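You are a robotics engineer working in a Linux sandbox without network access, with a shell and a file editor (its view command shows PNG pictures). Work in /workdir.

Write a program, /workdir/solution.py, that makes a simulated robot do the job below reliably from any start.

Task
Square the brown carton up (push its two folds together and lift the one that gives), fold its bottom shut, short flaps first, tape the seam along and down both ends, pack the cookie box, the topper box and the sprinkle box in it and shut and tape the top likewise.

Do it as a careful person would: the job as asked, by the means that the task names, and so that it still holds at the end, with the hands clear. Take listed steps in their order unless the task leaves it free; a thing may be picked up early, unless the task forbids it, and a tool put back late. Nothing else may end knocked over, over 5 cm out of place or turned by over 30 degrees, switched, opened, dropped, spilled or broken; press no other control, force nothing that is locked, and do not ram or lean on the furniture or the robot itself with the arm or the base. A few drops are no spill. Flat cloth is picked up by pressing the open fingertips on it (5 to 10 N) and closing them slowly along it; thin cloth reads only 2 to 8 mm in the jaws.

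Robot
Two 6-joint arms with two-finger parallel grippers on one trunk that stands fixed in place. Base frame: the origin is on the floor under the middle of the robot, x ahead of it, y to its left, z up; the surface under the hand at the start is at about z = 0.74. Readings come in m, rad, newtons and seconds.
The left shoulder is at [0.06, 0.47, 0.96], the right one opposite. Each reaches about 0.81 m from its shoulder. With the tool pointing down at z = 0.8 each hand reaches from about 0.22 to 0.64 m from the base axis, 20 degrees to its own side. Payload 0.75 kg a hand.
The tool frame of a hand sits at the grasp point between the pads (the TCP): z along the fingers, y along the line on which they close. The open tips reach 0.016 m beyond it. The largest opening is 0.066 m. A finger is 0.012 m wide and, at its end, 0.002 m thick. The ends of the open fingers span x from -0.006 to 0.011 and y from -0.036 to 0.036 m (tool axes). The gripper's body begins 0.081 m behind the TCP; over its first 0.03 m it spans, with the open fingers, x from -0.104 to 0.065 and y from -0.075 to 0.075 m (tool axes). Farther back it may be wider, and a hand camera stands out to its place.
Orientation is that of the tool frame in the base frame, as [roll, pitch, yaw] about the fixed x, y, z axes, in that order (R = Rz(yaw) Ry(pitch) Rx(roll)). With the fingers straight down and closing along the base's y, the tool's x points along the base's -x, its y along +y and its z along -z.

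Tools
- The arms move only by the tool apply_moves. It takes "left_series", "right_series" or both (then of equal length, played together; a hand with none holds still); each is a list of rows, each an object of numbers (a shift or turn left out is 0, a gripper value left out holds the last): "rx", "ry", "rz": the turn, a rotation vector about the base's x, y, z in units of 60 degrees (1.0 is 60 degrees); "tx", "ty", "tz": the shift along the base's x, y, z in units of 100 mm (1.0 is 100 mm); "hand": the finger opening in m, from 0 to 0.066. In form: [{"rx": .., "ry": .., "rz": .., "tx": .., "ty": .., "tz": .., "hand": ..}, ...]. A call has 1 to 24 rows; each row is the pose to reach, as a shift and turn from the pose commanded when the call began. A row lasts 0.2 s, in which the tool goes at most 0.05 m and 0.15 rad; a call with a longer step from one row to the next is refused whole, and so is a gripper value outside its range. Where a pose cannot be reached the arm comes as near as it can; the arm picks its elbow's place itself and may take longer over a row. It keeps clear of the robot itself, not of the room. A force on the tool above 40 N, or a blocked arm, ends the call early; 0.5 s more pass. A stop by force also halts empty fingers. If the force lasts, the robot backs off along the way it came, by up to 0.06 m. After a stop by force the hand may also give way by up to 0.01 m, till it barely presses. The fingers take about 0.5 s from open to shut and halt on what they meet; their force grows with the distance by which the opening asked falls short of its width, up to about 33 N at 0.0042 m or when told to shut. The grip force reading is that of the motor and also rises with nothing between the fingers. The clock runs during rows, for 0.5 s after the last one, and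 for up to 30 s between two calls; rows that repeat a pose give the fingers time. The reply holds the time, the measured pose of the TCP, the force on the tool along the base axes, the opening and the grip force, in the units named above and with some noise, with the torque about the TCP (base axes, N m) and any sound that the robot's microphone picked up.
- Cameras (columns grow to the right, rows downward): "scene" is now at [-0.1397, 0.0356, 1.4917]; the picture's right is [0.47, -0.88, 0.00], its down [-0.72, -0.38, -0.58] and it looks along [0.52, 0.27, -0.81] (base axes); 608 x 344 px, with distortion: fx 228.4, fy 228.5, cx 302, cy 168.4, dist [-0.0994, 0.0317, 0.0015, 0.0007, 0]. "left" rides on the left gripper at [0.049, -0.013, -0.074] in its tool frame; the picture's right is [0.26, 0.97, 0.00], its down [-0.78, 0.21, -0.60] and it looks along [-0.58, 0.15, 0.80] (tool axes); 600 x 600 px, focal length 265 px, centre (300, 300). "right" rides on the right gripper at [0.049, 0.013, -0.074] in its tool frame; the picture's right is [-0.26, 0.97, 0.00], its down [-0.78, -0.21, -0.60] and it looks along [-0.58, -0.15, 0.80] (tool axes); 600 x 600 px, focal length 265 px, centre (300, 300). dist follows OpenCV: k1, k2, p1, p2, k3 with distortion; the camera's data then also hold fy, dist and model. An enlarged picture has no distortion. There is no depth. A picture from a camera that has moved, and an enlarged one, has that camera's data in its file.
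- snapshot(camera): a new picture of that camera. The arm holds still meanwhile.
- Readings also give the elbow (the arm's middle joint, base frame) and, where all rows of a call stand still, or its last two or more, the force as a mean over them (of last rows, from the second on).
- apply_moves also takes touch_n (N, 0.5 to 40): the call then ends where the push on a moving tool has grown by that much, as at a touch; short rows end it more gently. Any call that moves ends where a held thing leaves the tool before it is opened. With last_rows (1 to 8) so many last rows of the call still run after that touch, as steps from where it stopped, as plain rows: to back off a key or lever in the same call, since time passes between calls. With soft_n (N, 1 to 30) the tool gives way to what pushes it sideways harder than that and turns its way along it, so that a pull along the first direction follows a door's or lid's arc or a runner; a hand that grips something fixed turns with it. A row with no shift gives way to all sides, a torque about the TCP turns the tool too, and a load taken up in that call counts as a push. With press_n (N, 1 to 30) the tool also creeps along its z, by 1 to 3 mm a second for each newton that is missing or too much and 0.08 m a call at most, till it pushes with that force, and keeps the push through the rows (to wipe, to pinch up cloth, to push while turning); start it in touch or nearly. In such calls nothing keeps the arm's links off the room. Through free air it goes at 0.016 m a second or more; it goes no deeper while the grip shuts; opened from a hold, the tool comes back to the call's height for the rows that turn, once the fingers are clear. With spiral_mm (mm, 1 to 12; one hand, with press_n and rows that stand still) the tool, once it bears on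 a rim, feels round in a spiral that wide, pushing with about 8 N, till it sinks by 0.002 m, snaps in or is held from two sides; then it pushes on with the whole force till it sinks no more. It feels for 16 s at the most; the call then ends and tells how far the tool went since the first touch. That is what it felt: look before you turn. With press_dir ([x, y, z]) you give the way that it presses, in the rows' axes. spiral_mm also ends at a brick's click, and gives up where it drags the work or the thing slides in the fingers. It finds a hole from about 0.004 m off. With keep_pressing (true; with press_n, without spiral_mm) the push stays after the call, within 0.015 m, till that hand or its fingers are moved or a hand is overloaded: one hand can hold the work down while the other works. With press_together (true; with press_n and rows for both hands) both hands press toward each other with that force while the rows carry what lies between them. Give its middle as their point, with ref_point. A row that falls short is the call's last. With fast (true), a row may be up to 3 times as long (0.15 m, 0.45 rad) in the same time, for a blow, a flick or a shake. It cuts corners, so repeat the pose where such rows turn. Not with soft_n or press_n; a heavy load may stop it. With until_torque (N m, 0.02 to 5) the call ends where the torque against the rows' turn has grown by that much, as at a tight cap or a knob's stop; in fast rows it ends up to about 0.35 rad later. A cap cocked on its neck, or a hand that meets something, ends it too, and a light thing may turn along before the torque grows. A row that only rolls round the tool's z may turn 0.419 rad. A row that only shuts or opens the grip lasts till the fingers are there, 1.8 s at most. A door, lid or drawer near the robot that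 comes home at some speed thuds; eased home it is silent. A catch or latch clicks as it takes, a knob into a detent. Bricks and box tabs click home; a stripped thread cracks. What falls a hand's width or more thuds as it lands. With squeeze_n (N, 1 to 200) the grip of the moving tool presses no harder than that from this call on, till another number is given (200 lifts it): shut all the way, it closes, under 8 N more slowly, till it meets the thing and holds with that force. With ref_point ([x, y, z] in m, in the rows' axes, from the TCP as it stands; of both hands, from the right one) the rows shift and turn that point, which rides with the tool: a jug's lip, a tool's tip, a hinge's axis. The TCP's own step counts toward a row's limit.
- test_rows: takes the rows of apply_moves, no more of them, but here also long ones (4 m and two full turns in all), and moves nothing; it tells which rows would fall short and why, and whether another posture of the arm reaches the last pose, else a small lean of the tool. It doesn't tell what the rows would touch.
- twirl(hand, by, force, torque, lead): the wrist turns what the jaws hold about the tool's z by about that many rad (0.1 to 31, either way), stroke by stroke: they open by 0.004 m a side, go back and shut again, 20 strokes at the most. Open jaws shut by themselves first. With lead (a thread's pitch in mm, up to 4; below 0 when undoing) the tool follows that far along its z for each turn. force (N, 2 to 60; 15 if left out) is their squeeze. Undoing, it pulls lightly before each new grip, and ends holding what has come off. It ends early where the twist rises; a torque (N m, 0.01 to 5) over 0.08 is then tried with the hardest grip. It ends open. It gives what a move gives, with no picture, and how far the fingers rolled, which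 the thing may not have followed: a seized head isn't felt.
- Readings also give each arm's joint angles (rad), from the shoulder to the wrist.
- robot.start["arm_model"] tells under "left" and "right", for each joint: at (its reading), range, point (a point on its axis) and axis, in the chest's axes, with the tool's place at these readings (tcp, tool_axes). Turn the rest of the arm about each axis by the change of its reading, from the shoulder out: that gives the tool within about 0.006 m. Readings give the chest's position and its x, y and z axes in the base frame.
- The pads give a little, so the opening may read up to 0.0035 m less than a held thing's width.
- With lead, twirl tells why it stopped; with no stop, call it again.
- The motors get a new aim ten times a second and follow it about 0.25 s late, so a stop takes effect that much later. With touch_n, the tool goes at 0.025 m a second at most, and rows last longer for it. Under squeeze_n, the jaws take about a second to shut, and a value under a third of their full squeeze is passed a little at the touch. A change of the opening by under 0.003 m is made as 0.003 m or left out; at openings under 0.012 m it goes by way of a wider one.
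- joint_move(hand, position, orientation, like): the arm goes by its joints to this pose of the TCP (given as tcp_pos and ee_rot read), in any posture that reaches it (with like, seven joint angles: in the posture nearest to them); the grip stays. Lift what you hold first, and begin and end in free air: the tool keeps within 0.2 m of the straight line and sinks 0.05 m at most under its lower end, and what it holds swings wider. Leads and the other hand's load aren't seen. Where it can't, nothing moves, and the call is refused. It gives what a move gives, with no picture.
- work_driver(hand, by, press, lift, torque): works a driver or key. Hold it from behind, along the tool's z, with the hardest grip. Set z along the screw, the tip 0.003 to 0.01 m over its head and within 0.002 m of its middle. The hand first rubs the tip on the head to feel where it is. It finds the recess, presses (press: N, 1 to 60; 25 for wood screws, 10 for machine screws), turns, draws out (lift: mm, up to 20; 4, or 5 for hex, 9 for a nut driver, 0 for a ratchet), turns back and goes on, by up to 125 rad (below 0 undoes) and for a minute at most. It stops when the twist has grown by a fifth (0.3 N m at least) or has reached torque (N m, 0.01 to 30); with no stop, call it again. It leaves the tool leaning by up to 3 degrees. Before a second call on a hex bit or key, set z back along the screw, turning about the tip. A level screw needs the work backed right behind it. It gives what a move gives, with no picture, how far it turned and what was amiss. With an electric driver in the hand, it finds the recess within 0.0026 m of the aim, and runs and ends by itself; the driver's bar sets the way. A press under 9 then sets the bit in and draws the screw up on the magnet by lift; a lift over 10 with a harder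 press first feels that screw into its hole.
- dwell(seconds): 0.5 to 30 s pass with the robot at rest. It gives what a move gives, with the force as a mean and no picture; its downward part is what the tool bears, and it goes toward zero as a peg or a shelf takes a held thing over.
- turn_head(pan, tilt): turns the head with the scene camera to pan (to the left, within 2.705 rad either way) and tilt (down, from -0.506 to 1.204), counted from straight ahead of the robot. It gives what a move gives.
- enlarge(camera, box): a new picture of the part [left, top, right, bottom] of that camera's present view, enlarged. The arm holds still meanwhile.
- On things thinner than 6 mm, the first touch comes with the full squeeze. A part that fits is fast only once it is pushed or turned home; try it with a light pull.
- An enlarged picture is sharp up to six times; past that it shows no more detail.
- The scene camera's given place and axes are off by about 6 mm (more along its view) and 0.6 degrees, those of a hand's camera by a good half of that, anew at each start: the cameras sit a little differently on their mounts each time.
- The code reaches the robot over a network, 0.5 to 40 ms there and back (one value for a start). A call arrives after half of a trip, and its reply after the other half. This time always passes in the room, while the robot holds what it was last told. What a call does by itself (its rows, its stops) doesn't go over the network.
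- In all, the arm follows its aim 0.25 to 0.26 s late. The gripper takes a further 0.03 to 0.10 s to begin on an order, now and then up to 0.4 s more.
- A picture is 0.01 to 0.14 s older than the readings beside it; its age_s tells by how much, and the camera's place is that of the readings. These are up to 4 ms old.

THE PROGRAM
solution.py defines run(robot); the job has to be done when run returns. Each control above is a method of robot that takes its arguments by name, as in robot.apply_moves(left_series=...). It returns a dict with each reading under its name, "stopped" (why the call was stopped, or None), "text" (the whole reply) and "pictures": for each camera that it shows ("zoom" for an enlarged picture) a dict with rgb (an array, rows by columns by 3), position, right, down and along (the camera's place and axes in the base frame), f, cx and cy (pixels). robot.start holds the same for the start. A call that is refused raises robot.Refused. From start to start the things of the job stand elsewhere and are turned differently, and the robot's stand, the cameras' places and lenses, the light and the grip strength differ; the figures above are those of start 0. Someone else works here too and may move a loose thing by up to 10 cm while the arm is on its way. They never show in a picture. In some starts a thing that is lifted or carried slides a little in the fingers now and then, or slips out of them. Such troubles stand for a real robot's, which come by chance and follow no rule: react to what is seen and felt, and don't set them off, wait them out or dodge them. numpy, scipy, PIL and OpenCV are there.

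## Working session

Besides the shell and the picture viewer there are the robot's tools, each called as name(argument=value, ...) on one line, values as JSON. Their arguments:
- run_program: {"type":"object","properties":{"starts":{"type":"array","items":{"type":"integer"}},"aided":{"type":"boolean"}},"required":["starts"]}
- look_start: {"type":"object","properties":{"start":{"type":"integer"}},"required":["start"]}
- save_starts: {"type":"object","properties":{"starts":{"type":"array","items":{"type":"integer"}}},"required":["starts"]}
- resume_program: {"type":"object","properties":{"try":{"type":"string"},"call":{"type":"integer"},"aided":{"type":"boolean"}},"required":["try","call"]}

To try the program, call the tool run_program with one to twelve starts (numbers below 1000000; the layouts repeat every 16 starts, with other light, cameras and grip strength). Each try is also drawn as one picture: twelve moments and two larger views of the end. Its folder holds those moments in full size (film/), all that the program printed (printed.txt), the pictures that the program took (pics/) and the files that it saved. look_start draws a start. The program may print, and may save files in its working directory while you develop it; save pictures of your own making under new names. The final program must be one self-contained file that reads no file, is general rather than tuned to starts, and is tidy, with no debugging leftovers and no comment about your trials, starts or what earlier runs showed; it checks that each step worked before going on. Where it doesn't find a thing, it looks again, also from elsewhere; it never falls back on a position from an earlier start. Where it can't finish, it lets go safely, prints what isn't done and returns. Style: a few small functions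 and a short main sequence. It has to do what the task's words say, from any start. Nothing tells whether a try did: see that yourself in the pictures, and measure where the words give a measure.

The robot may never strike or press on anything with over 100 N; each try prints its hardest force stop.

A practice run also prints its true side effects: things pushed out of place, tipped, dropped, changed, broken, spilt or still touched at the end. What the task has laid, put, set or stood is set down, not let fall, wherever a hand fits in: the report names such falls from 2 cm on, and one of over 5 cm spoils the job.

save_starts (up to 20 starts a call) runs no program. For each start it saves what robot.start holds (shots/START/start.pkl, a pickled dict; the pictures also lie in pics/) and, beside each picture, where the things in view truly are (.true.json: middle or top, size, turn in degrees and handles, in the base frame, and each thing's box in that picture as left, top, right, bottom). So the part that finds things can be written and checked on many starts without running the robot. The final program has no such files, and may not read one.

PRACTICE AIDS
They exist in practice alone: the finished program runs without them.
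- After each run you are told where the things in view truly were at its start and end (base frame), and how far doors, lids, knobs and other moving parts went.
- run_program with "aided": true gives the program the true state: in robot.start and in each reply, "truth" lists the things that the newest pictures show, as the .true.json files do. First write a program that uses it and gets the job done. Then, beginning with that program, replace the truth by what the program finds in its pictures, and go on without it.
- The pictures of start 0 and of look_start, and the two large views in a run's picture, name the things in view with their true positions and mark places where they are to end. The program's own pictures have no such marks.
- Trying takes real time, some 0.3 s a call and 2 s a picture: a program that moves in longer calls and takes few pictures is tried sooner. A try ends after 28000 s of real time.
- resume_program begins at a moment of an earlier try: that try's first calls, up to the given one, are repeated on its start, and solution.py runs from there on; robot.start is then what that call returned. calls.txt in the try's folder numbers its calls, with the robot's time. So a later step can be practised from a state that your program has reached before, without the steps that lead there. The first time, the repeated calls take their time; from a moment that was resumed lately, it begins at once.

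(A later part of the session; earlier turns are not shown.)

```bash
cd /workdir; cat src/d_steps.py
```

```text
# ---------------------------------------------------------------- making room

PACKING_ROOM, PICKING_REACH = vec(0.175, 0.19), 0.57      # kept free round the carton; from a shoulder to a box


def clearance(points, zones):
    """Least distance of table points from the rectangles (spot, half sizes); below 0 inside one."""
    return np.min([(np.abs((points - spot.c[:2]) @ spot.R[:2, :2]) - half).max(-1) for spot, half in zones], 0)


def obstacles(b, but):
    """Rectangles for what stands on the table and for what lies beyond its free part."""
    halves = {'flat': FLAT_HALF, 'carton': vec(END, HALF_WIDTH), **{name: size[:2] / 2 + 0.008 for name, size in BOXES.items()}}
    zones = [(b.at[name], half) for name, half in halves.items() if name in b.at and name != but]
    zones += [(Spot(b.at['gun'].at(*middle), b.at['gun'].yaw), vec(*half)) for middle, half in GUN_OUTLINE]
    return zones + [(Spot(vec(b.edge - 0.99, 0, 0), 0), 1), (Spot(vec(0, 1.58, 0), 0), 1),
                    (Spot(vec(b.back + 1, 0.115, 0), 0), vec(1, 0.23))]


def nearer_hand(point):
    return min(SIDE, key=lambda hand: radius(hand, point))


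def free_place(b, name, keep_out, reach):
    """The nearest place for a box that is out of the zones and within reach, by a clear straight way."""
    box, solid = b.at[name], obstacles(b, name)
    outline = np.array([box.at(x, y)[:2] - box.c[:2] for x in np.linspace(-0.5, 0.5, 5) * BOXES[name][0]
                        for y in vec(-0.5, 0.5) * BOXES[name][1]])
    if clearance(box.c[:2] + outline, keep_out).min() > 0 and radius(nearer_hand(box.c), box.c) < reach + 0.01:
        return box
    shifts = np.mgrid[-24:25, -24:25].reshape(2, -1).T * 0.01
    goals, ways = box.c[:2] + shifts, box.c[:2] + shifts * np.linspace(0.1, 1, 8)[:, None, None]
    squeeze = np.maximum(0, 0.012 - clearance(goals[:, None] + outline, keep_out + solid).min(-1))
    bump = np.maximum(0, -clearance(ways[:, :, None] + outline, solid).min((0, 2)))
    stretch = np.maximum(0, np.linalg.norm(goals - SHOULDER[nearer_hand(box.c)][:2], axis=1) - reach)
    cost = np.linalg.norm(shifts, axis=1) + 12 * (squeeze + bump + stretch)
    return Spot(vec(*goals[np.argmin(cost)], box.c[2]), box.yaw)


def reaching(hand, points, least=0):
    """Tool axes that lean towards the shoulder as far as it takes to reach the points."""
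    far = max(points, key=lambda point: radius(hand, point))
    lean = np.degrees(np.arcsin(np.clip((radius(hand, far) - 0.545) / 0.216, sin(least), sin(48))))
    return outward(hand, far) @ rot(Y, -lean)


def drag(b, tracks, press):
    """Press a fingertip of each hand named on the first point of its track and draw it through the others."""
    axes = {hand: reaching(hand, track, 20 * (len(tracks) - 1)) for hand, track in tracks.items()}

    def ways(part, up=0.0, force=0.0):
        return {hand: [tip(point + up * Z, axes[hand], 0, force * (0.4 * unit(track[-1] - track[0]) * (len(track[part]) > 1) - Z))
                       for point in track[part]] for hand, track in tracks.items()}

    first, last = slice(0, 1), slice(-1, None)
    b.move({hand: ways(first, 0.1)[hand] + ways(first, 0.02)[hand] for hand in tracks})
    b.move(ways(first, 0, press), speed=0.06, touching=True)
    b.move(ways(slice(None), 0, press), speed=0.08, touching=True)
    b.move({hand: ways(last)[hand] + ways(last, 0.1)[hand] for hand in tracks})
    b.park(*tracks)


def make_room(b, names, keep_out, reach):
    """Slide boxes out of the zones, and to within reach."""
    for _ in range(8):
        goals = {name: free_place(b, name, keep_out, reach) for name in names}
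        names_left = [name for name in names if not goals[name].near(b.at[name], 0.015, 360)]
        if not names_left:
            return
        name = names_left[0]
        start, way = b.at[name].c, goals[name].c - b.at[name].c
        top = start + Z * BOXES[name][2] / 2 - 0.005 * unit(way)
        drag(b, {nearer_hand(start): [top, top + way]}, 5)
        look_at_table(b)


def work_place(b, height):
    """Where the carton is taped: both hands reach it there, and it is clear of the gun."""
    return Spot(vec(max(0.37, b.edge + 0.095), max(0.01, b.gun_home.c[1] + 0.235), height), -20)


def squaring_place(b):
    """Where the flat carton is opened: its folds face the hands, with room for the right one beside the gun."""
    return Spot(vec(0.41, max(-0.125, b.gun_home.c[1] + 0.125) + FLAT_HALF[1], TABLE), 0)


def flat_contacts(start, goal):
    """A point on the flat carton for each hand: well apart, and as near to the shoulders as can be."""
    points = [(x, y, FLAT_TOP) for x in (-0.085, -0.025, 0.025, 0.085) for y in np.linspace(-0.14, 0.14, 7)]

    def cost(pair):
        ends = [[spot.at(*point) for point in pair] for spot in (start, goal)]
        crowding = sum(max(0, 0.17 - left[1] + right[1]) for left, right in ends)
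        return 5 * crowding + sum(max(0.45, *[radius(hand, end[k]) for end in ends]) ** 4
                                  for k, hand in enumerate(SIDE)) - 0.1 * np.hypot(*np.subtract(*pair)[:2])

    return dict(zip(SIDE, min(((left, right) for left in points for right in points), key=cost)))


def lay_out(b):
    """Slide the flat carton to where it is opened, and the boxes out of its way."""
    goal = squaring_place(b)
    keep_out = [(b.at['flat'].toward(goal, share), FLAT_HALF - 0.01) for share in (0.25, 0.5, 0.75)]
    keep_out += [(goal, FLAT_HALF), (Spot(goal.at(-0.02, 0.04), 0), vec(0.055, 0.31)), (work_place(b, 0), PACKING_ROOM)]
    make_room(b, BOXES, keep_out, PICKING_REACH)
    for _ in range(9):
        flat = b.at['flat']
        if flat.near(goal, 0.014, 3.5):
            return
        stage = flat.toward(goal, min(1, 35 / (abs(wrap(goal.yaw - flat.yaw)) + 1e-6)))
        drag(b, {hand: [flat.toward(stage, share).at(*point) for share in np.linspace(0, 1, 4)]
                 for hand, point in flat_contacts(flat, stage).items()}, 8)
        look_at_table(b)
    raise Trouble('the flat carton does not come to lie before the hands')


# ---------------------------------------------------------------- squaring the carton up

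def square_up(b):
    """Push the two folds together, lift the right one, and bend it on beyond square so that it stays."""
    flat, out, up = b.at['flat'], {hand: 0.02 for hand in SIDE}, {hand: 0.0 for hand in SIDE}

    def fold(hand, angle=0, inward=0.0, down=0.0, above=0.0):
        """The hand's way with the carton opened by an angle. From 65 degrees on the right one cups its corner."""
        if hand == 'left':
            lean, gap, shift = np.interp(angle, (35, 65), (45, 52)), 0, vec(0, 0, np.interp(angle, (35, 65), (0, 0.012)))
        else:
            lean, gap = np.interp(angle, (30, 65, 115, 135), (10, 45, 45, 52)), np.interp(angle, (65, 85), (0, 0.036))
            shift = vec(0, 0.15 * (1 - cos(angle)), max(0, 0.15 * sin(angle) - 0.004))
            shift += gap * vec(0, sin(lean) * np.tan(np.radians(90.1 - angle)) + cos(lean) / 2, -sin(lean) / 2)
        point = vec(-0.02, SIDE[hand] * (FLAT_HALF[1] + out[hand]), up[hand] + above) + shift
        return tip(flat.at(*point), leaning(flat, SIDE[hand] * Y, lean), gap, flat.R @ vec(0, -SIDE[hand] * inward, -down))

    def settle(values, axis, share=1.0):
        for hand in SIDE:
            values[hand] -= share * b.arm[hand].lag() @ (flat.R @ axis(hand))

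    def play(steps, speed):
        b.both(lambda hand: [fold(hand, *step) for step in steps], speed=speed, touching=True)

    b.both(lambda hand: [fold(hand, above=0.1), fold(hand, above=0.02)])
    play([(0, 0, 0, -0.007)], 0.06)
    b.both(lambda hand: [moved(b.arm[hand].want, -(b.arm[hand].lag()[2] + 0.001) * Z)], touching=True)
    for hand, height in (('left', 0.0023 + 0.0012 * (0, 1, 3, -1)[b.tries % 4]), ('right', 0.007)):
        up[hand], out[hand] = b.arm[hand].fingertip()[2] - TABLE + height, 0.012
    play([(0, 0, 0, 0.003), (0,)], 0.06)
    settle(up, lambda hand: Z, -0.7)
    out.update(left=0.0, right=0.0)
    play([(0,), (0, 8), (0, 18)], 0.06)
    settle(out, lambda hand: SIDE[hand] * Y)
    note(b, 'edge', 'up %.1f %.1f out %.1f %.1f' % (up['left'] * 1000, up['right'] * 1000, out['left'] * 1000, out['right'] * 1000))
    play([(0, 18), (7, 18), (14, 12), (25, 8), (35, 8)], 0.045)
    spread = (b.arm['right'].lag() - b.arm['left'].lag()) @ flat.R[:, 1]
    note(b, 'opened 35', 'spread %.1f' % (spread * 1000))
    if not -0.014 < spread < 0.013:
        play([(20, 10), (7, 10), (0, 6)] if spread > 0 else [], 0.06)
        b.both(lambda hand: [moved(b.arm[hand].want, vec(0, 0.02 * SIDE[hand], up)) for up in (0.005, 0.16)])
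        raise Trouble('the carton did not open')
    play([(45, 5), (55, 4), (65, 4)], 0.07)
    note(b, 'opened 65')
    play([(72, 3), (79, 3), (86, 3, 2), (95, 3, 3)], 0.06)
    b.go('right', fold('right', 95, 2, 9), touching=True)
    note(b, 'opened 95')
    up['right'] -= b.arm['right'].lag()[2]
    b.go('left', moved(b.arm['left'].want, vec(0, 0.05, 0.02)), moved(b.arm['left'].want, vec(0, 0.11, 0.17)))
    note(b, 'alone')
    b.go('right', *[fold('right', angle, 1.5, down) for angle, down in ((95, 9), (105, 7), (115, 5), (125, 4), (135, 4))],
         speed=0.08, hold=20, touching=True)
    note(b, 'overbent')
    b.go('right', *[fold('right', angle) for angle in range(125, 74, -10)], speed=0.1, touching=True)
    b.go('right', moved(b.arm['right'].want, vec(0, -0.06, 0.05)))
    b.park()
    del b.at['flat']


def tip_up(b, lying, pinches, swing, goal):
    """Pinch upright flaps of the carton, which lies with them towards the robot, and turn it till they point up.

    The swing's stops are (share of the way to the goal, height of the carton's middle, angle).
    """
    def holding(spot, pitch=0, gap=None):
        R = spot.R @ rot(Y, pitch)
        return {hand: Way(spot.c + R @ point, R @ rot(Y, -57) @ DOWN, gap) for hand, point in pinches.items()}

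    def play(*stops, **how):
        b.move({hand: [stop[hand] for stop in stops] for hand in pinches}, **how)

    b.move({hand: [Way(way.p + vec(-0.03, 0, 0.15), rot(Y, 20) @ way.R, OPEN), moved(way, lying.R @ vec(-0.06, 0, 0.05)),
                   moved(way, lying.R @ vec(-0.045, 0, 0.02))] for hand, way in holding(lying, gap=OPEN).items()})
    play(holding(lying), speed=0.08)
    play(holding(lying, gap=0), hold=2, touching=True)
    note(b, 'pinched')
    if not all(0.001 < b.arm[hand].gap() < 0.008 for hand in pinches):
        raise Trouble('the flaps are not between the fingers')
    play(*[holding(Spot(vec(*lying.toward(goal, share).c[:2], up), lying.toward(goal, share).yaw), pitch)
           for share, up, pitch in swing], speed=0.15, touching=True)
    note(b, 'swung')
    play(holding(goal, 90), speed=0.05, touching=True)
    play(holding(goal, 90, 0.04), hold=1, touching=True)
    b.move({hand: [Way(way.p + vec(-0.01, 0, 0.06), rot(Y, -20) @ way.R)] for hand, way in holding(goal, 90).items()})
    b.park(*pinches)


def stand_up(b):
    """Take the lying carton by its short bottom flaps and stand it on its top flaps."""
    goal = Spot(vec(max(0.34, b.edge + 0.07), 0, ON_FLAPS), 0)
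    swing = ((0.15, ON_SIDE + 0.06, 8), (0.7, ON_FLAPS + 0.05, 45), (1, ON_FLAPS + 0.03, 80), (1, ON_FLAPS + 0.012, 90))
    tip_up(b, find_tube(b), {hand: vec(-0.105, side * HALF_LENGTH, 0.022) for hand, side in SIDE.items()}, swing, goal)
    b.at['carton'] = Spot(goal.c, -90)


# ---------------------------------------------------------------- flaps

def on_flap(carton, out, angle, rho, off=0.004, along=0.0):
    """A point rho from the hinge of the upper flap on the wall that faces `out`, and `off` from its outer face.

    The flap's angle is 0 when it stands up and 90 when it is shut; `along` runs beside the hinge, as y for a
    short flap and as x for a long one.
    """
    short = abs(out[0]) > 0.5
    hinge = out * HALF_LENGTH + SHORT_HINGE * Z + along * Y if short else out * HALF_WIDTH + LONG_HINGE * Z + along * X
    return carton.at(*hinge + rho * (cos(angle) * Z - sin(angle) * out) + off * (cos(angle) * out + sin(angle) * Z))


def leaning(carton, out, degrees):
    """Tool axes that close along the carton's y, with the wrist leaning towards `out`."""
    return carton.R @ rot(np.cross(Z, out), degrees) @ DOWN


def crease_push(carton, out, angle, rho, splayed=False):
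    """The force that it takes to fold a flap on, in or out, at this angle; a fresh crease resists most at 25 degrees."""
    moment = np.sign(angle) * np.interp(abs(angle), (0, 10, 20, 35, 75), (0, 0.27, 0.43, 0.43, 0.28))
    if splayed:
        moment = np.interp(angle, (-40, 10), (0, 0.28))
    return carton.R @ (-cos(angle) * out - sin(angle) * Z) * moment / rho * (0.68 if abs(out[0]) > 0.5 else 1)


def tuck_bottom_flaps(b):
    """Bend both short flaps far into the carton, which stands crosswise, so that they spring back to level."""
    carton = find_carton(b, 'open')

    def finger(hand, angle, rho, lean, off=0.004, effort=0.0):
        out = -SIDE[hand] * X
        return tip(on_flap(carton, out, angle, rho, off), leaning(carton, out, lean) @ rot(Z, -90), 0,
                   effort * crease_push(carton, out, angle, rho))

    b.both(lambda hand: [finger(hand, 0, 0.11, 22, 0.04), finger(hand, 0, 0.055, 22, 0.025)])
    bend = [(angle, 0.055, 22) for angle in (0, 10, 20, 35, 50, 70)] + [(90, 0.048, 15), (110, 0.042, 10), (135, 0.037, 5)]
    b.both(lambda hand: [finger(hand, *step, effort=1) for step in bend] + [finger(hand, 160, 0.034, 2, effort=1.6)],
           speed=0.07, touching=True)
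    b.call('dwell', seconds=8)
    note(b, 'tucked')
    b.both(lambda hand: [finger(hand, 130, 0.035, 5), finger(hand, 90, 0.045, 10, 0.02), finger(hand, 90, 0.03, 15, 0.11)],
           touching=True)
    b.park()


def swing_round(b):
    """Turn the standing carton by its near long flap to where it is taped."""
    carton, goal = find_carton(b, 'tucked'), work_place(b, ON_FLAPS)

    def pinching(share, up, gap):
        spot = carton.toward(goal, share)
        return Way(on_flap(spot, -Y, 0, 0.058 + up, 0), spot.R @ DOWN, gap)

    b.go('right', pinching(0, 0.07, 0.045), pinching(0, 0, 0.045))
    b.grip('right', 0)
    if not 0.001 < b.arm['right'].gap() < 0.008:
        raise Trouble('the long flap is not between the fingers')
    b.go('right', *[pinching(share, 0.001, 0) for share in (0.25, 0.5, 0.75, 1)], speed=0.12, touching=True)
    b.grip('right', 0.04)
    b.lift(0.06, 'right')
    b.park('right')
    b.at['carton'] = goal


HOLD_AT, LONG_RHO, HOLD_PUSH = -0.072, 0.048, 13      # the left hand on the long flaps: x, from the hinge, force


def on_long_flap(carton, hand, along, angle=90, rho=LONG_RHO, off=0.004, push=0 * Z):
    out = SIDE[hand] * Y
    return tip(on_flap(carton, out, angle, rho, off, along), leaning(carton, out, max(35, 35 - angle / 3)), 0, push)


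def fold_long_flap(b, carton, hand, along, start=0):
    """Fold the hand's long flap shut from the angle at which it stands; the other hand braces the carton."""
    b.go(hand, *[on_long_flap(carton, hand, along, angle, 0.125, 0.03) for angle in (start / 2, start)],
         on_long_flap(carton, hand, along, start, off=0.025))
    ways = [on_long_flap(carton, hand, along, angle, push=crease_push(carton, SIDE[hand] * Y, angle, LONG_RHO, start < 0))
            for angle in (*range(start, 0, 15), 0, 10, 20, 35, 50, 65, 80)]
    b.braced(hand, *ways, on_long_flap(carton, hand, along, push=-11 * Z), speed=0.07)
    note(b, hand + ' shut')
    if b.arm[hand].lag()[2] < -0.014:
        raise Trouble('a long flap does not go down')


def take_over(b, carton):
    """The left hand spreads its fingers from its flap over both, which frees the right hand."""
    along = (b.arm['right'].want.p - carton.c) @ carton.R[:, 0]
    b.go('right', *[on_long_flap(carton, 'right', x, 84, push=-3 * Z) for x in (along, 0.03)],
         on_long_flap(carton, 'right', 0.03, push=-8 * Z), speed=0.08, touching=True)
    note(b, 'slid')
    point = on_flap(carton, Y, 90, LONG_RHO, 0.003, HOLD_AT)
    ways = []
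    for share in (0.25, 0.5, 0.75, 1):
        R, gap = carton.R @ rot(Y, -20 * share) @ rot(X, -35 * (1 - share)) @ DOWN, 0.06 * share
        ways.append(tip(point - R[:, 1] * gap / 2, R, gap, -5 * Z))
    b.go('left', *ways, speed=0.05, touching=True)
    b.go('left', tip(carton.at(HOLD_AT, 0, LID + 0.0015), ways[-1].R, 0.06, -HOLD_PUSH * Z), touching=True)
    b.go('right', moved(b.arm['right'].want, carton.R @ vec(0, -0.04, 0.08)))
    b.park('right')
    note(b, 'held')


def shut_bottom(b):
    """Fold both long flaps over the short ones and hold them down."""
    carton = b.at['carton'] = find_carton(b, 'tucked')
    pinch = Way(on_flap(carton, -Y, 0, 0.058, 0, -0.04), carton.R @ DOWN, 0.045)
    b.go('right', moved(pinch, 0.07 * Z), pinch)
    b.grip('right', 0)
    fold_long_flap(b, carton, 'left', HOLD_AT)
    b.grip('right', 0.04)
    b.go('right', moved(pinch, 0.055 * Z, 0.04))
    fold_long_flap(b, carton, 'right', HOLD_AT + 0.02)
    take_over(b, carton)
```

```bash
cd /workdir; cat src/e_tape.py src/f_top.py
```

```text
# ---------------------------------------------------------------- taping

def holding_gun(point, yaw, pitch, roll=90, push=0 * Z, weight=GUN_WEIGHT):
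    """The way of the right hand that puts the gun's roller on a point."""
    G = rot(Z, yaw) @ rot(Y, pitch) @ rot(X, roll)
    reach = G @ (ROLLER - GUN_GRIP.p)
    load = wrench(push, reach) + wrench(weight * Z, G @ (GUN_MIDDLE - GUN_GRIP.p))
    return Way(point - reach, G @ GUN_GRIP.R, None, load)


def rearing(gun):
    """Ways that stand the lying gun up on its nose, so that its weight does not twist it in the fingers."""
    ways = []
    for pitch, roll, share in ((0, 7, 0), (12, 15, 0.15), (24, 35, 0.5), (32, 65, 1)):
        yaw = gun.yaw + share * wrap(-15 - gun.yaw)
        axle = rot(Z, yaw) @ rot(Y, pitch) @ rot(X, roll) @ Z
        rise = ROLLER_RADIUS * np.hypot(*axle[:2]) - 0.002 - GUN_HEIGHT
        ways.append(holding_gun(gun.at(*ROLLER + rise * Z) + GUN_HEIGHT * axle, yaw, pitch, roll, weight=1.5 * (pitch > 0)))
    return ways


def hanging(carton, lean):
    """The gun in the air beside the carton, on its way there and back."""
    return holding_gun(vec(*carton.at(0.13, -0.17)[:2], carton.c[2] + 0.11), carton.yaw, 90 - lean)


def fetch_gun(b):
    ways = rearing(find_gun(b))
    b.grip('right', 0.05)
    b.jump('right', moved(ways[0], 0.12 * Z), wrist_up=True)
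    b.go('right', moved(ways[0], 0.045 * Z))
    b.go('right', ways[0], speed=0.08)
    b.go('right', ways[0]._replace(gap=0), hold=3, touching=True)
    note(b, 'gun gripped')
    if not 0.017 < b.arm['right'].gap() < 0.026:
        raise Trouble('the handle of the gun is not between the fingers')
    b.go('right', *ways[1:], speed=0.12, touching=True)
    note(b, 'reared')


def return_gun(b):
    ways = rearing(b.gun_home)[::-1]
    b.go('right', ways[0]._replace(p=ways[0].p + 0.1 * Z), ways[0]._replace(p=ways[0].p + 0.03 * Z))
    b.go('right', *ways, speed=0.08, touching=True)
    b.grip('right', 0.05)
    b.lift(0.12, 'right')
    b.park('right')


class Roller:
    """Steers the gun's roller in the plane of the seam, by stops (x, z, lean of the gun)."""

    def __init__(self, b, carton):
        self.b, self.carton, self.shift, self.stop = b, carton, np.zeros(3), None

    def go(self, *stops, push=0 * Z, speed=0.1):
        ways = []
        for stop in np.array(stops, float):
            last = stop if self.stop is None else self.stop
            for x, z, lean in np.linspace(last, stop, 2 + int(abs(stop[2] - last[2]) / 12))[1:]:
                ways.append(holding_gun(self.carton.at(*vec(x, 0, z) + self.shift), self.carton.yaw, 90 - lean,
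                                        push=self.carton.R @ push))
            self.stop = stop
        self.b.braced('right', *ways, speed=speed)

    def lag(self):
        want, now = self.b.arm['right'].want, self.b.arm['right'].pose()
        reach = GUN_GRIP.R.T @ (ROLLER - GUN_GRIP.p)
        return (want.p + want.R @ reach - now.p - now.R @ reach) @ self.carton.R

    def settle(self, push):
        """Move the aim to where the roller is along the push, so that only the push bears on it. Tells how far."""
        ahead = -self.lag() @ unit(push)
        self.shift += ahead * unit(push)
        return ahead

    def feel(self, push, gap):
        """Creep along the push till the carton answers it, which should be after the gap."""
        self.shift -= gap * unit(push)
        self.stop[:2] += gap * unit(push)[::2]
        for _ in range(10):
            self.shift += 0.003 * unit(push)
            self.go(self.stop, push=push, speed=0.05)
            if self.settle(push) < -0.0005:
                return
        raise Trouble('the roller does not meet the carton')

    def touch_top(self, x, lean):
        """Learn where the roller truly is: its height by touching the flaps, the rest by sight."""
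        self.go((x, ABOVE + 0.02, lean))
        self.feel(-2.5 * Z, 0.02)
        self.shift[:2] += vec(x, 0) - find_roller(self.b, self.carton, self.b.arm['right'].pose(), x)
        note(self.b, 'felt top', self)
        self.go((x, ABOVE + 0.015, lean))

    def roll(self, *stops, push):
        """Roll through the stops, and tell whether tape was heard coming off all the way."""
        heard = []
        for stop in stops:
            self.go(stop, push=push, speed=0.04)
            heard.append('rip' in self.b.heard)
            note(self.b, 'roll', self)
            if abs(self.settle(push)) > 0.014:
                raise Trouble('the roller has left the face of the carton')
        return all(heard[1:])


OUTSIDE, ABOVE, LEG = END + ROLLER_RADIUS, LID + ROLLER_RADIUS, -0.005     # the roller's x at a wall, its z on top and lowest
FAR_LEAN, NEAR_LEAN, WALL_PUSH, TOP_PUSH = -52, 80, 7.5, 8.0


def tape_far_end(roller):
    roller.go((OUTSIDE, ABOVE + 0.05, 0), speed=0.15)
    roller.touch_top(0.085, -35)
    roller.go((OUTSIDE + 0.02, ABOVE + 0.015, -40), (OUTSIDE + 0.02, LEG, FAR_LEAN))
    roller.feel(-3 * X, 0.02)
    roller.roll((OUTSIDE, LEG, FAR_LEAN), (OUTSIDE, 0.035, FAR_LEAN), push=-WALL_PUSH * X)
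    roller.go((OUTSIDE, ABOVE + 0.004, FAR_LEAN + 5), push=-WALL_PUSH * X, speed=0.025)
    note(roller.b, 'far top', roller)
    roller.go((END - 0.008, ABOVE + 0.02, FAR_LEAN + 10))


def tape_along(roller):
    b, carton = roller.b, roller.carton
    roller.touch_top(0.085, 0)
    roller.go((END - 0.01, ABOVE + 0.01, 0))
    roller.roll(*[(x, ABOVE, 0) for x in (END - 0.01, 0.055, 0.005)], push=-TOP_PUSH * Z)
    b.go('left', moved(b.arm['left'].want, 0.02 * Z), moved(b.arm['left'].want, carton.R @ vec(-0.05, 0.17, 0.07), 0.04))
    roller.roll(*[(x, ABOVE, 8) for x in (-0.04, -0.085)], push=-TOP_PUSH * Z)
    roller.go((-END - 0.012, ABOVE, 8), push=-TOP_PUSH * Z, speed=0.03)
    note(b, 'near top', roller)
    roller.go((-END - 0.012, ABOVE + 0.02, 8), (-END, ABOVE + 0.02, 40))


def steady(carton, up=0.0, push=0 * Z):
    """The left fingertips on the far half of the taped flaps, clear of the gun at the near wall."""
    point = carton.at(0.03, 0.025, LID + up)
    return tip(point, rot(Z, heading(point - SHOULDER['left']) - 25) @ rot(Y, -55) @ DOWN, 0, push)


def tape_near_end(roller):
    b, carton = roller.b, roller.carton
    low_lean = np.interp(carton.c[2], (ON_BOTTOM, ON_FLAPS), (74, NEAR_LEAN))     # keeps the wrist off the robot's base
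    roller.touch_top(-0.075, NEAR_LEAN)
    roller.go((-OUTSIDE - 0.018, ABOVE + 0.015, NEAR_LEAN), (-OUTSIDE - 0.018, 0.041, NEAR_LEAN))
    roller.shift[2] += roller.lag()[2]
    b.go('left', steady(carton, 0.06), steady(carton, 0.015))
    b.go('left', steady(carton, 0, -13 * Z), speed=0.06, touching=True)
    roller.feel(3 * X, 0.018)
    roller.roll((-OUTSIDE, 0.041, NEAR_LEAN), (-OUTSIDE, 0.015, NEAR_LEAN), (-OUTSIDE, LEG, low_lean), push=WALL_PUSH * X)
    roller.go((-OUTSIDE - 0.012, LEG, low_lean - 5), (-OUTSIDE - 0.025, LEG, 30))
    roller.feel(4 * X, 0.02)
    note(b, 'cut', roller)
    roller.go((-OUTSIDE - 0.04, LEG, 30), (-OUTSIDE - 0.04, ABOVE + 0.05, 30))
    b.go('left', steady(carton, 0.08))
    b.park('left')


# ---------------------------------------------------------------- turning over and packing

def lay_on_end(b):
    """Lift the carton between two fingertips near one end, so that it swings round, and lower it on the other end."""
    carton = find_carton(b, 'taped')

    def finger(hand, along, height, angle, squeeze=0.0, gap=0.0):
        side = SIDE[hand]
        R = rot(X, side * 12) @ rot(Y, angle + 180 * (side < 0)) @ rot(X, -side * 90)
        point = carton.at(along, side * (HALF_WIDTH + 0.002 + gap), TABLE + height - carton.c[2])
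        return tip(point, carton.R @ R @ DOWN, 0, carton.R @ vec(0, -side * squeeze, 0))

    def play(*stops, **how):
        b.both(lambda hand: [finger(hand, *stop) for stop in stops], **how)

    for hand in SIDE:
        b.jump(hand, finger(hand, -0.06, 0.19, 0, gap=0.06), wrist_up=hand == 'right')
    play((-0.06, 0.12, 0, 0, 0.03))
    play((-0.06, 0.12, 0), (-0.06, 0.12, 0, 11), speed=0.05, touching=True)
    note(b, 'squeezed')
    play((-0.04, 0.19, 25, 11), (0.0, 0.25, 55, 11), speed=0.1, touching=True)
    note(b, 'lifted')
    play((0.03, 0.25, 100, 11), speed=0.1, touching=True)
    note(b, 'rolled')
    play((0.04, 0.2, 92, 11), (0.04, 0.173, 90, 11), (0.04, 0.165, 90, 5), speed=0.06, touching=True)
    note(b, 'lowered')
    play((0.04, 0.165, 90, 0, 0.03), (0.04, 0.27, 70, 0, 0.09))
    b.park()
    b.at['carton'] = Spot(vec(*carton.at(0.04, 0)[:2], ON_END), carton.yaw)


def stand_on_bottom(b):
    """Take the carton, which lies on its end, by a long flap and stand it on its taped bottom."""
    goal = work_place(b, ON_BOTTOM)
    swing = ((0.1, ON_END + 0.02, 5), (0.5, ON_END + 0.035, 35), (0.9, ON_END, 65), (1, ON_BOTTOM + 0.02, 90))
    tip_up(b, find_carton(b, 'on end'), {'right': vec(-0.105, -HALF_WIDTH, 0)}, swing, goal)
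    b.at['carton'] = goal


def splay_long_flaps(b):
    """Bend both long flaps outwards, so that a hand gets down into the carton."""
    carton = b.at['carton'] = find_carton(b, 'upright')

    def finger(hand, angle, rho=0.05, off=-0.007, effort=0.0):
        out = SIDE[hand] * Y
        return tip(on_flap(carton, out, -angle, rho, off), leaning(carton, out, 10 + angle / 8) @ rot(Z, -90 * SIDE[hand]), 0,
                   effort * crease_push(carton, out, -angle, rho))

    b.both(lambda hand: [Way(finger(hand, 0, 0.13, 0.05).p, carton.R @ DOWN, 0), finger(hand, 0, 0.105, -0.022)])
    b.both(lambda hand: [finger(hand, 0, 0.05, -0.022)], speed=0.1)
    note(b, 'inside')
    b.both(lambda hand: [finger(hand, angle, effort=1) for angle in (0, 10, 20, 35, 50, 65, 80, 95)], speed=0.07, hold=10,
           touching=True)
    note(b, 'splayed')
    b.both(lambda hand: [finger(hand, 65), finger(hand, 45, 0.06, -0.02), finger(hand, 35, 0.13, -0.02)])
    b.park()


# For each box: its place along the carton, what it stands on, and how the hand leans to keep off the near flap.
FLOOR = -0.042
SLOTS = {'cookie box': (-0.048, 0, 15), 'topper box': (0.02, 0, 0), 'sprinkle box': (-0.042, 0.038, 12)}
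GRIP_DEPTH = 0.003


def pick_up(b, name):
    box = b.at[name]
    hand, top = nearer_hand(box.c), Z * (BOXES[name][2] / 2 - GRIP_DEPTH)
    R = reaching(hand, [box.c]) @ rot(Z, -wrap(box.yaw - heading(box.c - SHOULDER[hand]), 180))
    grasp = Way(box.c + top, R, OPEN)
    b.go(hand, moved(grasp, 0.13 * Z), moved(grasp, 0.045 * Z))
    grasp = aim_at_box(b, hand, name, grasp)
    b.go(hand, moved(grasp, -0.03 * grasp.R[:, 2]), grasp, speed=0.07)
    b.grip(hand, 0, 15)
    note(b, 'gripped')
    if abs(b.arm[hand].gap() - BOXES[name][1] + 0.001) > 0.005:
        raise Trouble(f'the {name} is not between the fingers')
    b.go(hand, moved(b.arm[hand].want, 0.06 * Z), Way(box.c + 0.21 * Z - 0.08 * unit(box.c - SHOULDER[hand]) * vec(1, 1, 0),
                                                      outward(hand, box.c)))
    return hand


def put_in(b, hand, name):
    carton, side, (along, base, lean), height = b.at['carton'], SIDE[hand], SLOTS[name], BOXES[name][2]
    shift = np.zeros(3)

    def over(x, y, bottom, lean=0):
        R = carton.R @ rot(Y, lean) @ rot(Z, -90 * side) @ DOWN
        return Way(carton.at(x, side * y, bottom + height / 2) + shift - R[:, 2] * (height / 2 - GRIP_DEPTH), R)

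    b.go(hand, over(0, 0.2, 0.125), over(0, 0.08, 0.125), over(0, 0.012, 0.075))
    shift -= find_held(b, name, carton.at(0, side * 0.012, 0.075 + height / 2))
    rest = FLOOR + base + BOXES[name][1] / 2 * sin(lean)
    b.go(hand, over(along / 3, 0, 0.06), over(along / 2, 0, rest + 0.035, lean / 2), over(along, 0, rest + 0.012, lean), speed=0.1)
    b.go(hand, over(along, 0, rest - 0.001, lean), speed=0.04, touching=True)
    note(b, 'set down')
    b.grip(hand, min(OPEN, BOXES[name][1] + 0.012), 200)
    b.go(hand, over(along + 0.03 * sin(lean), 0, rest + 0.03, lean), over(0, 0.02, 0.075), over(0, 0.09, 0.125), speed=0.12)
    b.park(hand)
    del b.at[name]
    b.packed.append(name)


def pack(b, name):
    look_at_table(b)
    make_room(b, [name], [(b.at['carton'], PACKING_ROOM)], PICKING_REACH)
    b.at['carton'] = find_carton(b, 'splayed')
    put_in(b, pick_up(b, name), name)


def shut_top(b):
    """Fold the short flaps; the far one is bent far in so that it stays, the near one is held till a long flap covers it."""
    carton = b.at['carton'] = find_carton(b, 'splayed')

    def finger(hand, angle, rho, lean, off=0.008, effort=0.0):
        out = -SIDE[hand] * X
        R = carton.R @ rot(Y, -SIDE[hand] * lean) @ rot(X, -25 * SIDE[hand]) @ DOWN
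        return tip(on_flap(carton, out, angle, rho, off, 0.025), R, 0, effort * crease_push(carton, out, angle, rho))

    b.both(lambda hand: [finger(hand, 0, 0.115, 8, 0.035), finger(hand, 0, 0.05, 12, 0.028)])
    b.both(lambda hand: [finger(hand, angle, 0.05, 12, 0.008 - angle / 25000, 1) for angle in (0, 10, 20, 35, 50, 65, 80, 95)],
           speed=0.07, touching=True)
    note(b, 'short shut')
    b.go('left', b.arm['left'].want._replace(load=wrench(-8 * Z, 0 * Z)), touching=True)
    b.braced('right', finger('right', 115, 0.043, 8, 0.005, 1), finger('right', 138, 0.038, 5, 0.007, 1),
             finger('right', 160, 0.034, 4, 0.008, 1.3), speed=0.06)
    b.call('dwell', seconds=8)
    note(b, 'far tucked')
    b.braced('right', finger('right', 130, 0.035, 5), finger('right', 90, 0.045, 5, 0.02), finger('right', 90, 0.05, 0, 0.09))
    note(b, 'far free')
    fold_long_flap(b, carton, 'right', HOLD_AT + 0.04, -60)
    b.go('left', moved(b.arm['left'].want, 0.02 * Z), moved(b.arm['left'].want, carton.R @ vec(0, 0.04, 0.1)))
    fold_long_flap(b, carton, 'left', HOLD_AT, -60)
    take_over(b, carton)


def slide_shut(b):
    """Slide the carton, its flaps held shut, to where the gun gets down both ends although it stands low."""
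    goal = Spot(vec(0.503, max(-0.065, b.gun_home.c[1] + 0.21), ON_BOTTOM), -42)
    for _ in range(4):
        carton = b.at['carton'] = find_carton(b, 'held')
        if carton.near(goal, 0.009, 3):
            return
        held = {'left': b.arm['left'].want, 'right': on_long_flap(carton, 'right', 0.07, push=-8 * Z)}

        def sliding(hand, share, effort=0.45):
            way, spot = held[hand], carton.toward(goal, share)
            local = (way.p - carton.c) @ carton.R
            pull = effort * (2 - way.load[2]) * unit(goal.at(*local) - way.p)
            return Way(spot.at(*local), spot.R @ carton.R.T @ way.R, way.gap, way.load + wrench(pull, 0 * Z))

        b.go('right', moved(held['right'], carton.R @ vec(0, -0.04, 0.08)), moved(held['right'], 0.015 * Z))
        b.go('right', held['right'], speed=0.06, touching=True)
        b.both(lambda hand: [sliding(hand, share) for share in (0, 0.25, 0.5, 0.75, 1)] + [sliding(hand, 1, 0)],
               speed=0.06, touching=True)
        note(b, 'slid')
        b.go('right', moved(b.arm['right'].want, 0.015 * Z), moved(b.arm['right'].want, goal.R @ vec(0, -0.04, 0.08)))
        b.park('right')
    raise Trouble('the carton does not slide to where it is taped')
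```

```bash
cd /workdir; cat dev/wrap.py dev/sol_main.py; cat dev/ed.py; cat dev/sv.py; ls runs | tail -12
```

```text
"""dev wrapper: builds the program from src/, with truth stubs, checkpoints and logs"""
import os,re,glob,pickle,time,types,sys,json,traceback
import numpy as np
np.set_printoptions(precision=3,suppress=True,linewidth=170)
def build(parts):
    m=types.ModuleType('main'); sys.modules['main']=m
    src=''.join(open(f).read() for f in sorted(glob.glob('/workdir/src/*.py')) if os.path.basename(f)[0] in parts)
    open('main_used.py','w').write(src); exec(compile(src,'main_used.py','exec'),m.__dict__); return m
def startno(): return int(re.search(r'start(\d+)',os.getcwd()).group(1))
G=types.SimpleNamespace(n=0,truth={},t0=time.time(),last=None,k=0,cam=None)
def T(): return G.truth
def hook(m):
    orig=m.Bench.call
    def call(b,tool,**k):
        class R:
            def __getattr__(s,name):
                def f(**kk):
                    r=getattr(real,name)(**kk); G.n+=1; G.last=r if 'clock' in r else G.last
                    if 'truth' in r:
                        G.now={t['name'].replace('brown carton','c'):t for t in r['truth']}; G.truth.update(G.now)
                    odd={a:v for a,v in r.items() if not a.startswith(('left_','right_','chest','head')) and a not in('truth','pictures','stopped','text','clock') and 'allow a turn' not in a and 'stop' not in a}
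                    if odd.get('heard') in('rip',): odd.pop('heard')
                    if (odd or r['stopped']) and name not in('enlarge','snapshot'): print('  !!',G.n,str(r['stopped'])[:120],str(odd)[:260])
                    if name in('enlarge','snapshot'):
                        pic=list(r['pictures'].values())[0]
                        pickle.dump(dict(pic=pic,truth=G.now if 'truth' in r else {},tag=G.tag,read={a:v for a,v in G.last.items() if a.startswith(('left_','right_'))},args=kk),open(f'see/{G.n:03d}_{G.tag}.pkl','wb'))
                    return r
                return f
        real=b.robot; b.robot=R()
        try: return orig(b,tool,**k)
        finally: b.robot=real
    lead=m.Arm.lead
    def lead2(a,way,q=None):
        r=lead(a,way,q); q=a.q; w=np.linalg.norm(way.p-m.WRIST*way.R[:,2]-m.SHOULDER[a.hand]); ey=.47-.3059*np.sin(q[1]+.1974)*np.sin(q[0])
        bad='elbow %.3f'%ey if a.hand=='left' and ey>.53 else 'wrist %.3f'%w if w>.585 else 'limit %s'%q if min((q-m.JOINT_RANGE[:,0]).min(),(m.JOINT_RANGE[:,1]-q).min())<.02 else None
        if bad and G.warn!=(G.n,a.hand): G.warn=G.n,a.hand; print('  ??',G.n+1,a.hand,bad,way.p)
        return r
    m.Arm.lead=lead2; G.warn=0
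    m.Bench.call=call; G.tag='x'; G.now={}
    m.note=lambda b,tag,*a: note(m,b,tag,*a)
def cframe():
    """centre and axes (right->left wall, front->back, bottom->top)"""
    from scipy.spatial.transform import Rotation as Rot
    A=np.array; mm=[];t=[]; N=G.now; th=90
    for k in('left','right','back'):
        if f'c {k} wall' in N: th=N[f'c {k} wall']['now']; th=180-th if k=='back' else th
    d=A([-np.cos(np.radians(th)),np.sin(np.radians(th)),0])
    W={'front':-.0765*d,'back':.0765*d,'left':A([.1115,0,0]),'right':A([-.1115,0,0])}
    for k,p in W.items():
        for e,s in(('bottom',-1),('top',1)):
            f=N.get(f'c {k} {e} flap')
            if f: mm.append(p+A([0,0,s*(.048 if k in('front','back') else .0445)])); t.append(f['pivot'])
        f=N.get(f'c {k} wall')
        if f: mm.append(p); t.append(f['centre'])
    if len(t)<3: return None
    mm=A(mm);t=A(t); r,e=Rot.align_vectors(t-t.mean(0),mm-mm.mean(0))
    return t.mean(0)-r.apply(mm.mean(0)),r.as_matrix(),th
def true_gun(m,b):
    from scipy.spatial.transform import Rotation as Rot
    t=G.truth['red tape gun']; R=b.arm['right'].pose().R; c=np.array(t['centre']); v=c-t['handles'][0]
    return c,Rot.align_vectors([m.unit(v),-R[:,1]],[m.unit(m.vec(.0934,.017,0)),m.Y],weights=[1,1])[0].as_matrix()
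def note(m,b,tag,extra=''):
    o=f'[{G.n} {G.last["clock"]:.0f}s] {tag}:'
    o+=' '+' '.join(sorted(k[2].upper()*(k[2:6]=='back')+k[2]*(k[2:6]!='back')+k.split()[2][0]+'%.0f'%t['now'] for k,t in G.now.items() if 'now' in t and abs(t['now'])>.7))
    f=cframe()
    if f: o+=f' c={np.round(f[0]*1000).astype(int)} y{(m.heading(f[1][:,1])+45)%180-135:.0f} t{np.degrees(np.arccos(min(1,abs(f[1][2,2])))):.0f}'
    for h,a in b.arm.items():
        if abs(a.want.p[1])<.399 or a.want.p[2]<1.03: o+=f' {h[0]}{np.round(a.lag()*1000).astype(int)}F{np.round(a.push()).astype(int)}w{a.gap()*1000:.0f}'
    if tag in('gripped','set down','see splayed','far free') and f:
        k=true_carton(m,b.at['carton'])
        for n in m.BOXES:
            if n in G.now and n in b.packed+[getattr(G,'box','')]: p=(np.array(G.now[n]['centre'])-k.c)@k.R*1000; o+=f' {n[:3]}{np.round(p).astype(int)}' if abs(p[1])<80 else ''
    if hasattr(extra,'stop'):
        r=extra; c,G_=true_gun(m,b); f=cframe(); k=true_carton(m,r.carton); p=(c+G_@m.ROLLER-k.c)@k.R*1000; a=b.arm['right']; tq=np.dot(a.reading['right_wrist_torque'],k.R[:,1])
        o=f'[{G.n}] {tag} {np.round(r.stop*(1000,1000,1)).astype(int)} true{np.round(p).astype(int)} cant{np.round(np.degrees(G_[:,2]@k.R)[[0,2]]).astype(int)} lag{np.round(r.lag()*1000).astype(int)} sh{np.round(r.shift*1000).astype(int)} Tq{tq:.2f} w{a.gap()*1000:.1f} c{np.round((k.c-r.carton.c)*1000).astype(int)}{k.yaw-r.carton.yaw:.0f} {b.heard[:9]} g{np.round((np.array(G.truth['red tape gun']['handles'][0])-a.pose().p)@a.pose().R*1000).astype(int)}'; extra=''
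    print(re.sub(r'\[ +','[',re.sub(' +',' ',o)),extra)
def true_carton(m,old):
    f=cframe()
    if f is None: return old
    return m.Spot(f[0],old.yaw+m.wrap(m.heading(f[1][:,0])-old.yaw,180))
def zoom(m,b,P,half,tag):
    G.tag=tag
    if G.cam is None: G.cam=b.call('snapshot',camera='scene')['pictures']['scene']
    c=G.cam; d=P-c['position']; z=d@c['along']; x,y=d@c['right']/z,d@c['down']/z; r2=x*x+y*y; g=1+c['dist'][0]*r2+c['dist'][1]*r2*r2
    u,v=c['cx']+c['f']*x*g,c['cy']+c['f']*y*g; h=half*c['f']/z; H,W=c['rgb'].shape[:2]; w=h*W/H
    return b.call('enlarge',camera='scene',box=[int(max(0,u-w)),int(max(0,v-h)),int(min(W,u+w)),int(min(H,v+h))])
def wrist(m,b,h,tag): G.tag=tag; return b.call('snapshot',camera=h)
EDGE={0:.22,6:.29,**{k:.21 for k in(1,3,4,5,13,14)}}; BACK={6:.76,1:.645,3:.645,14:.645}
def stubs(m):
    vec,Spot=m.vec,m.Spot
    def look_at_table(b):
        zoom(m,b,vec(.48,.04,.75),.3,'table'); t=G.truth; L=startno()%16
        b.edge,b.back=EDGE.get(L,.245),BACK.get(L,.69)
        for n in m.BOXES:
            if n not in b.packed: b.at[n]=Spot(t[n]['centre'],t[n]['yaw'])
        g=t['red tape gun']; b.at['gun']=Spot(g['centre'],g['yaw'])
        if 'carton' not in b.at:
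            i=t['c inside']; a=i['yaw']; c=vec(*i['top'])+m.rot(m.Z,a)@vec(.0415,0,0); c=c+m.rot(m.Z,a+90)@vec(0,-.075,0)*1
            # 'inside' top lies 0.0415 towards the bottom flaps from the front wall's centre
            c=vec(*i['top'])+m.rot(m.Z,a+90)@vec(.0415,-.075,0); b.at['flat']=Spot(vec(c[0],c[1],.74),a+90)
        L=[f'{n[:3]}{np.round(s.c[:2]*1000).astype(int)}{s.yaw:.0f}' for n,s in b.at.items()]; print('   table',' '.join(x for x in L if x not in getattr(G,'L',[]))); G.L=L
    def find_tube(b):
        zoom(m,b,vec(.41,.12,.82),.2,'tube'); c,R,th=cframe(); note(m,b,'tube')
        return Spot(c,m.wrap(m.heading(R[:,0])-90,180))
    def find_carton(b,state):
        old=b.at['carton']; zoom(m,b,old.c+.02*m.Z,.2,state); note(m,b,'see '+state)
        if cframe() is None: print('no truth'); return old
        c,R,th=cframe()
        return Spot(vec(c[0],c[1],old.c[2]),old.yaw+m.wrap(m.heading(R[:,1])-90-old.yaw,180))
    def find_gun(b):
        zoom(m,b,vec(.46,-.3,.77),.16,'gun'); g=G.truth['red tape gun']; return Spot(g['centre'],g['yaw'])
    def find_roller(b,carton,pose,x):
        zoom(m,b,carton.at(x,0,.1),.17,'roller'); c,G_=true_gun(m,b); return ((c+G_@m.ROLLER-carton.c)@carton.R)[:2]
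    def aim_at_box(b,hand,name,grasp):
        wrist(m,b,hand,'box'); G.box=name; return grasp
    def find_held(b,name,point):
        zoom(m,b,point,.13,'held'); e=vec(*G.truth[name]['centre'])-point; print('   held off',np.round(e*1000),G.truth[name]['yaw']); return e*vec(1,1,0)
    for k,v in list(locals().items()):
        if callable(v) and k not in('vec','Spot'): setattr(m,k,v)
def play(robot,m,steps,stop=None):
    os.makedirs('st',exist_ok=True); os.makedirs('see',exist_ok=True); out=sys.stdout; sys.stdout=open('log.txt','w',buffering=1)
    b=m.Bench(robot); b.packed=[]; G.last=robot.start; first=0
    G.now={t['name'].replace('brown carton','c'):t for t in robot.start.get('truth',[])}; G.truth.update(G.now)
    key=lambda r:(round(r['clock'],1),tuple(np.round(r['left_tcp_pos'],2)),tuple(np.round(r['right_tcp_pos'],2)))
    if robot.start['clock']>0:
        best=None
        for f in sorted(glob.glob(f'/workdir/runs/*_start{startno()}/st/*.ck')):
            if os.getcwd() in f: continue
            d=pickle.load(open(f,'rb'))
            e=abs(d['key'][0]-robot.start['clock'])+20*np.abs(np.subtract(d['key'][1:],key(robot.start)[1:])).sum()
            if best is None or e<=best[0]: best=e,f,d
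        e,f,d=best; print('resumed',f[14:],'%.2f'%e)
        b.__dict__.update(d['b']); G.n=d['n']; G.truth={**d['truth'],**G.now}; G.cam=d['cam']
        for a in b.arm.values(): a.reading=robot.start
        first=[s[0] for s in steps].index(d['next']) if d['next'] in [s[0] for s in steps] else 0
    def save(name):
        st={k:v for k,v in b.__dict__.items() if k!='robot'}
        for a in b.arm.values(): a.reading={k:v for k,v in a.reading.items() if k not in('pictures','truth','text')}
        r=st.get('r')
        if r: r.b=None
        pickle.dump(dict(b=st,n=G.n,truth=G.truth,cam=G.cam,next=name,key=key(G.last)),open(f'st/{G.n:03d}_{name}.ck','wb'))
    for name,f in steps[first:]:
        save(name)
        if name==stop: print('stop before',name,'call',G.n); break
        print(f'== {name} call {G.n} t={G.last["clock"]:.0f} rt={time.time()-G.t0:.0f}')
        try: f(b)
        except Exception as e:
            print('FAILED',name,repr(e)[:200],[f'{x.name}:{x.lineno}' for x in traceback.extract_tb(e.__traceback__)][1:5]); note(m,b,'fail')
            try: zoom(m,b,m.vec(.4,.03,.82),.22,'fail')
            except Exception: pass
            break
    sys.stdout=out; L=open('log.txt').read().splitlines(); print('\n'.join([l[:170] for l in L if l.startswith(('FAIL','stop b')) or '!!' in l and 'heard' not in l][-4:]),'rt',int(time.time()-G.t0))
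    return b
import sys; sys.path.insert(0,'/workdir/dev')
import wrap
def run(robot):
    m=wrap.build('abdef'); wrap.hook(m); wrap.stubs(m); Z=m.Z
    def survey(b):
        b.call('turn_head',pan=.1,tilt=.95); b.park(); m.look_at_table(b); b.gun_home=b.at['gun']
    def square(b):
        for b.tries in range(4):
            try: return m.square_up(b)
            except m.Trouble as e: print(e); b.park(); m.look_at_table(b); m.lay_out(b)
    def gun(b):
        c=b.at['carton']=m.find_carton(b,'held'); m.fetch_gun(b); w=b.arm['right'].want
        b.go('right',w._replace(p=w.p+.08*Z),m.hanging(c,10))
    def far(b): b.r=m.Roller(b,b.at['carton']); m.tape_far_end(b.r)
    def along(b): b.r.b=b; m.tape_along(b.r)
    def near(b):
        b.r.b=b; c=b.r.carton; m.tape_near_end(b.r); b.go('right',m.hanging(c,30)); m.return_gun(b); m.find_carton(b,'taped'); m.find_gun(b)
    steps=[('survey',survey),('lay_out',m.lay_out),('square',square),('stand',m.stand_up),('tuck',m.tuck_bottom_flaps),('swing',m.swing_round),('shut_bottom',m.shut_bottom),
      ('tape_bottom',gun),('far',far),('along',along),('near',near),('flip',m.lay_on_end),('upright',m.stand_on_bottom),('splay',m.splay_long_flaps),
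      *[(n.split()[0],lambda b,n=n:m.pack(b,n)) for n in m.BOXES],('shut_top',m.shut_top),('tape_top',m.slide_shut),('gun2',gun),('far2',far),('along2',along),('near2',near),('end',None)]
    wrap.play(robot,m,steps,'end')
def sub(f,a,b):
    f='/workdir/'+f; s=open(f).read(); assert s.count(a)==1,(a,s.count(a)); open(f,'w').write(s.replace(a,b))
def cut(f,a,b,new):
    """replace from the start of a up to (not including) b"""
    f='/workdir/'+f; s=open(f).read(); assert s.count(a)==1,(a,s.count(a)); i=s.index(a); j=s.index(b,i+1) if b else len(s); open(f,'w').write(s[:i]+new+s[j:])
import sys,glob,pickle,cv2,numpy as np
from PIL import Image
# sv cols scale gamma pattern... : montage of see/*.pkl pictures
cols,s,g=int(sys.argv[1]),float(sys.argv[2]),float(sys.argv[3]); ims=[]
for p in sys.argv[4:]:
    r,k=p.split(':')
    for f in sorted(glob.glob(f'/workdir/runs/{r}/see/{k}*.pkl')):
        im=pickle.load(open(f,'rb'))['pic']['rgb']; im=((im/255.)**g*255).astype('uint8'); im=cv2.resize(im,(int(608*s),int(608*s*im.shape[0]/im.shape[1])),interpolation=cv2.INTER_AREA)
        cv2.putText(im,f.split('/')[-3][-7:]+' '+f.split('/')[-1][:-4],(2,12),0,.4,(0,0,255)); ims.append(im)
H=max(i.shape[0] for i in ims); ims=[np.pad(i,((0,H-i.shape[0]),(0,0),(0,0))) for i in ims]
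while len(ims)%cols: ims.append(ims[0]*0)
Image.fromarray(np.vstack([np.hstack(ims[i:i+cols]) for i in range(0,len(ims),cols)])).save('/workdir/v/a.png')
056_start1
056_start13
056_start14
056_start2
056_start24
056_start7
058_start100
058_start101
058_start102
058_start105
058_start96
058_start99
```

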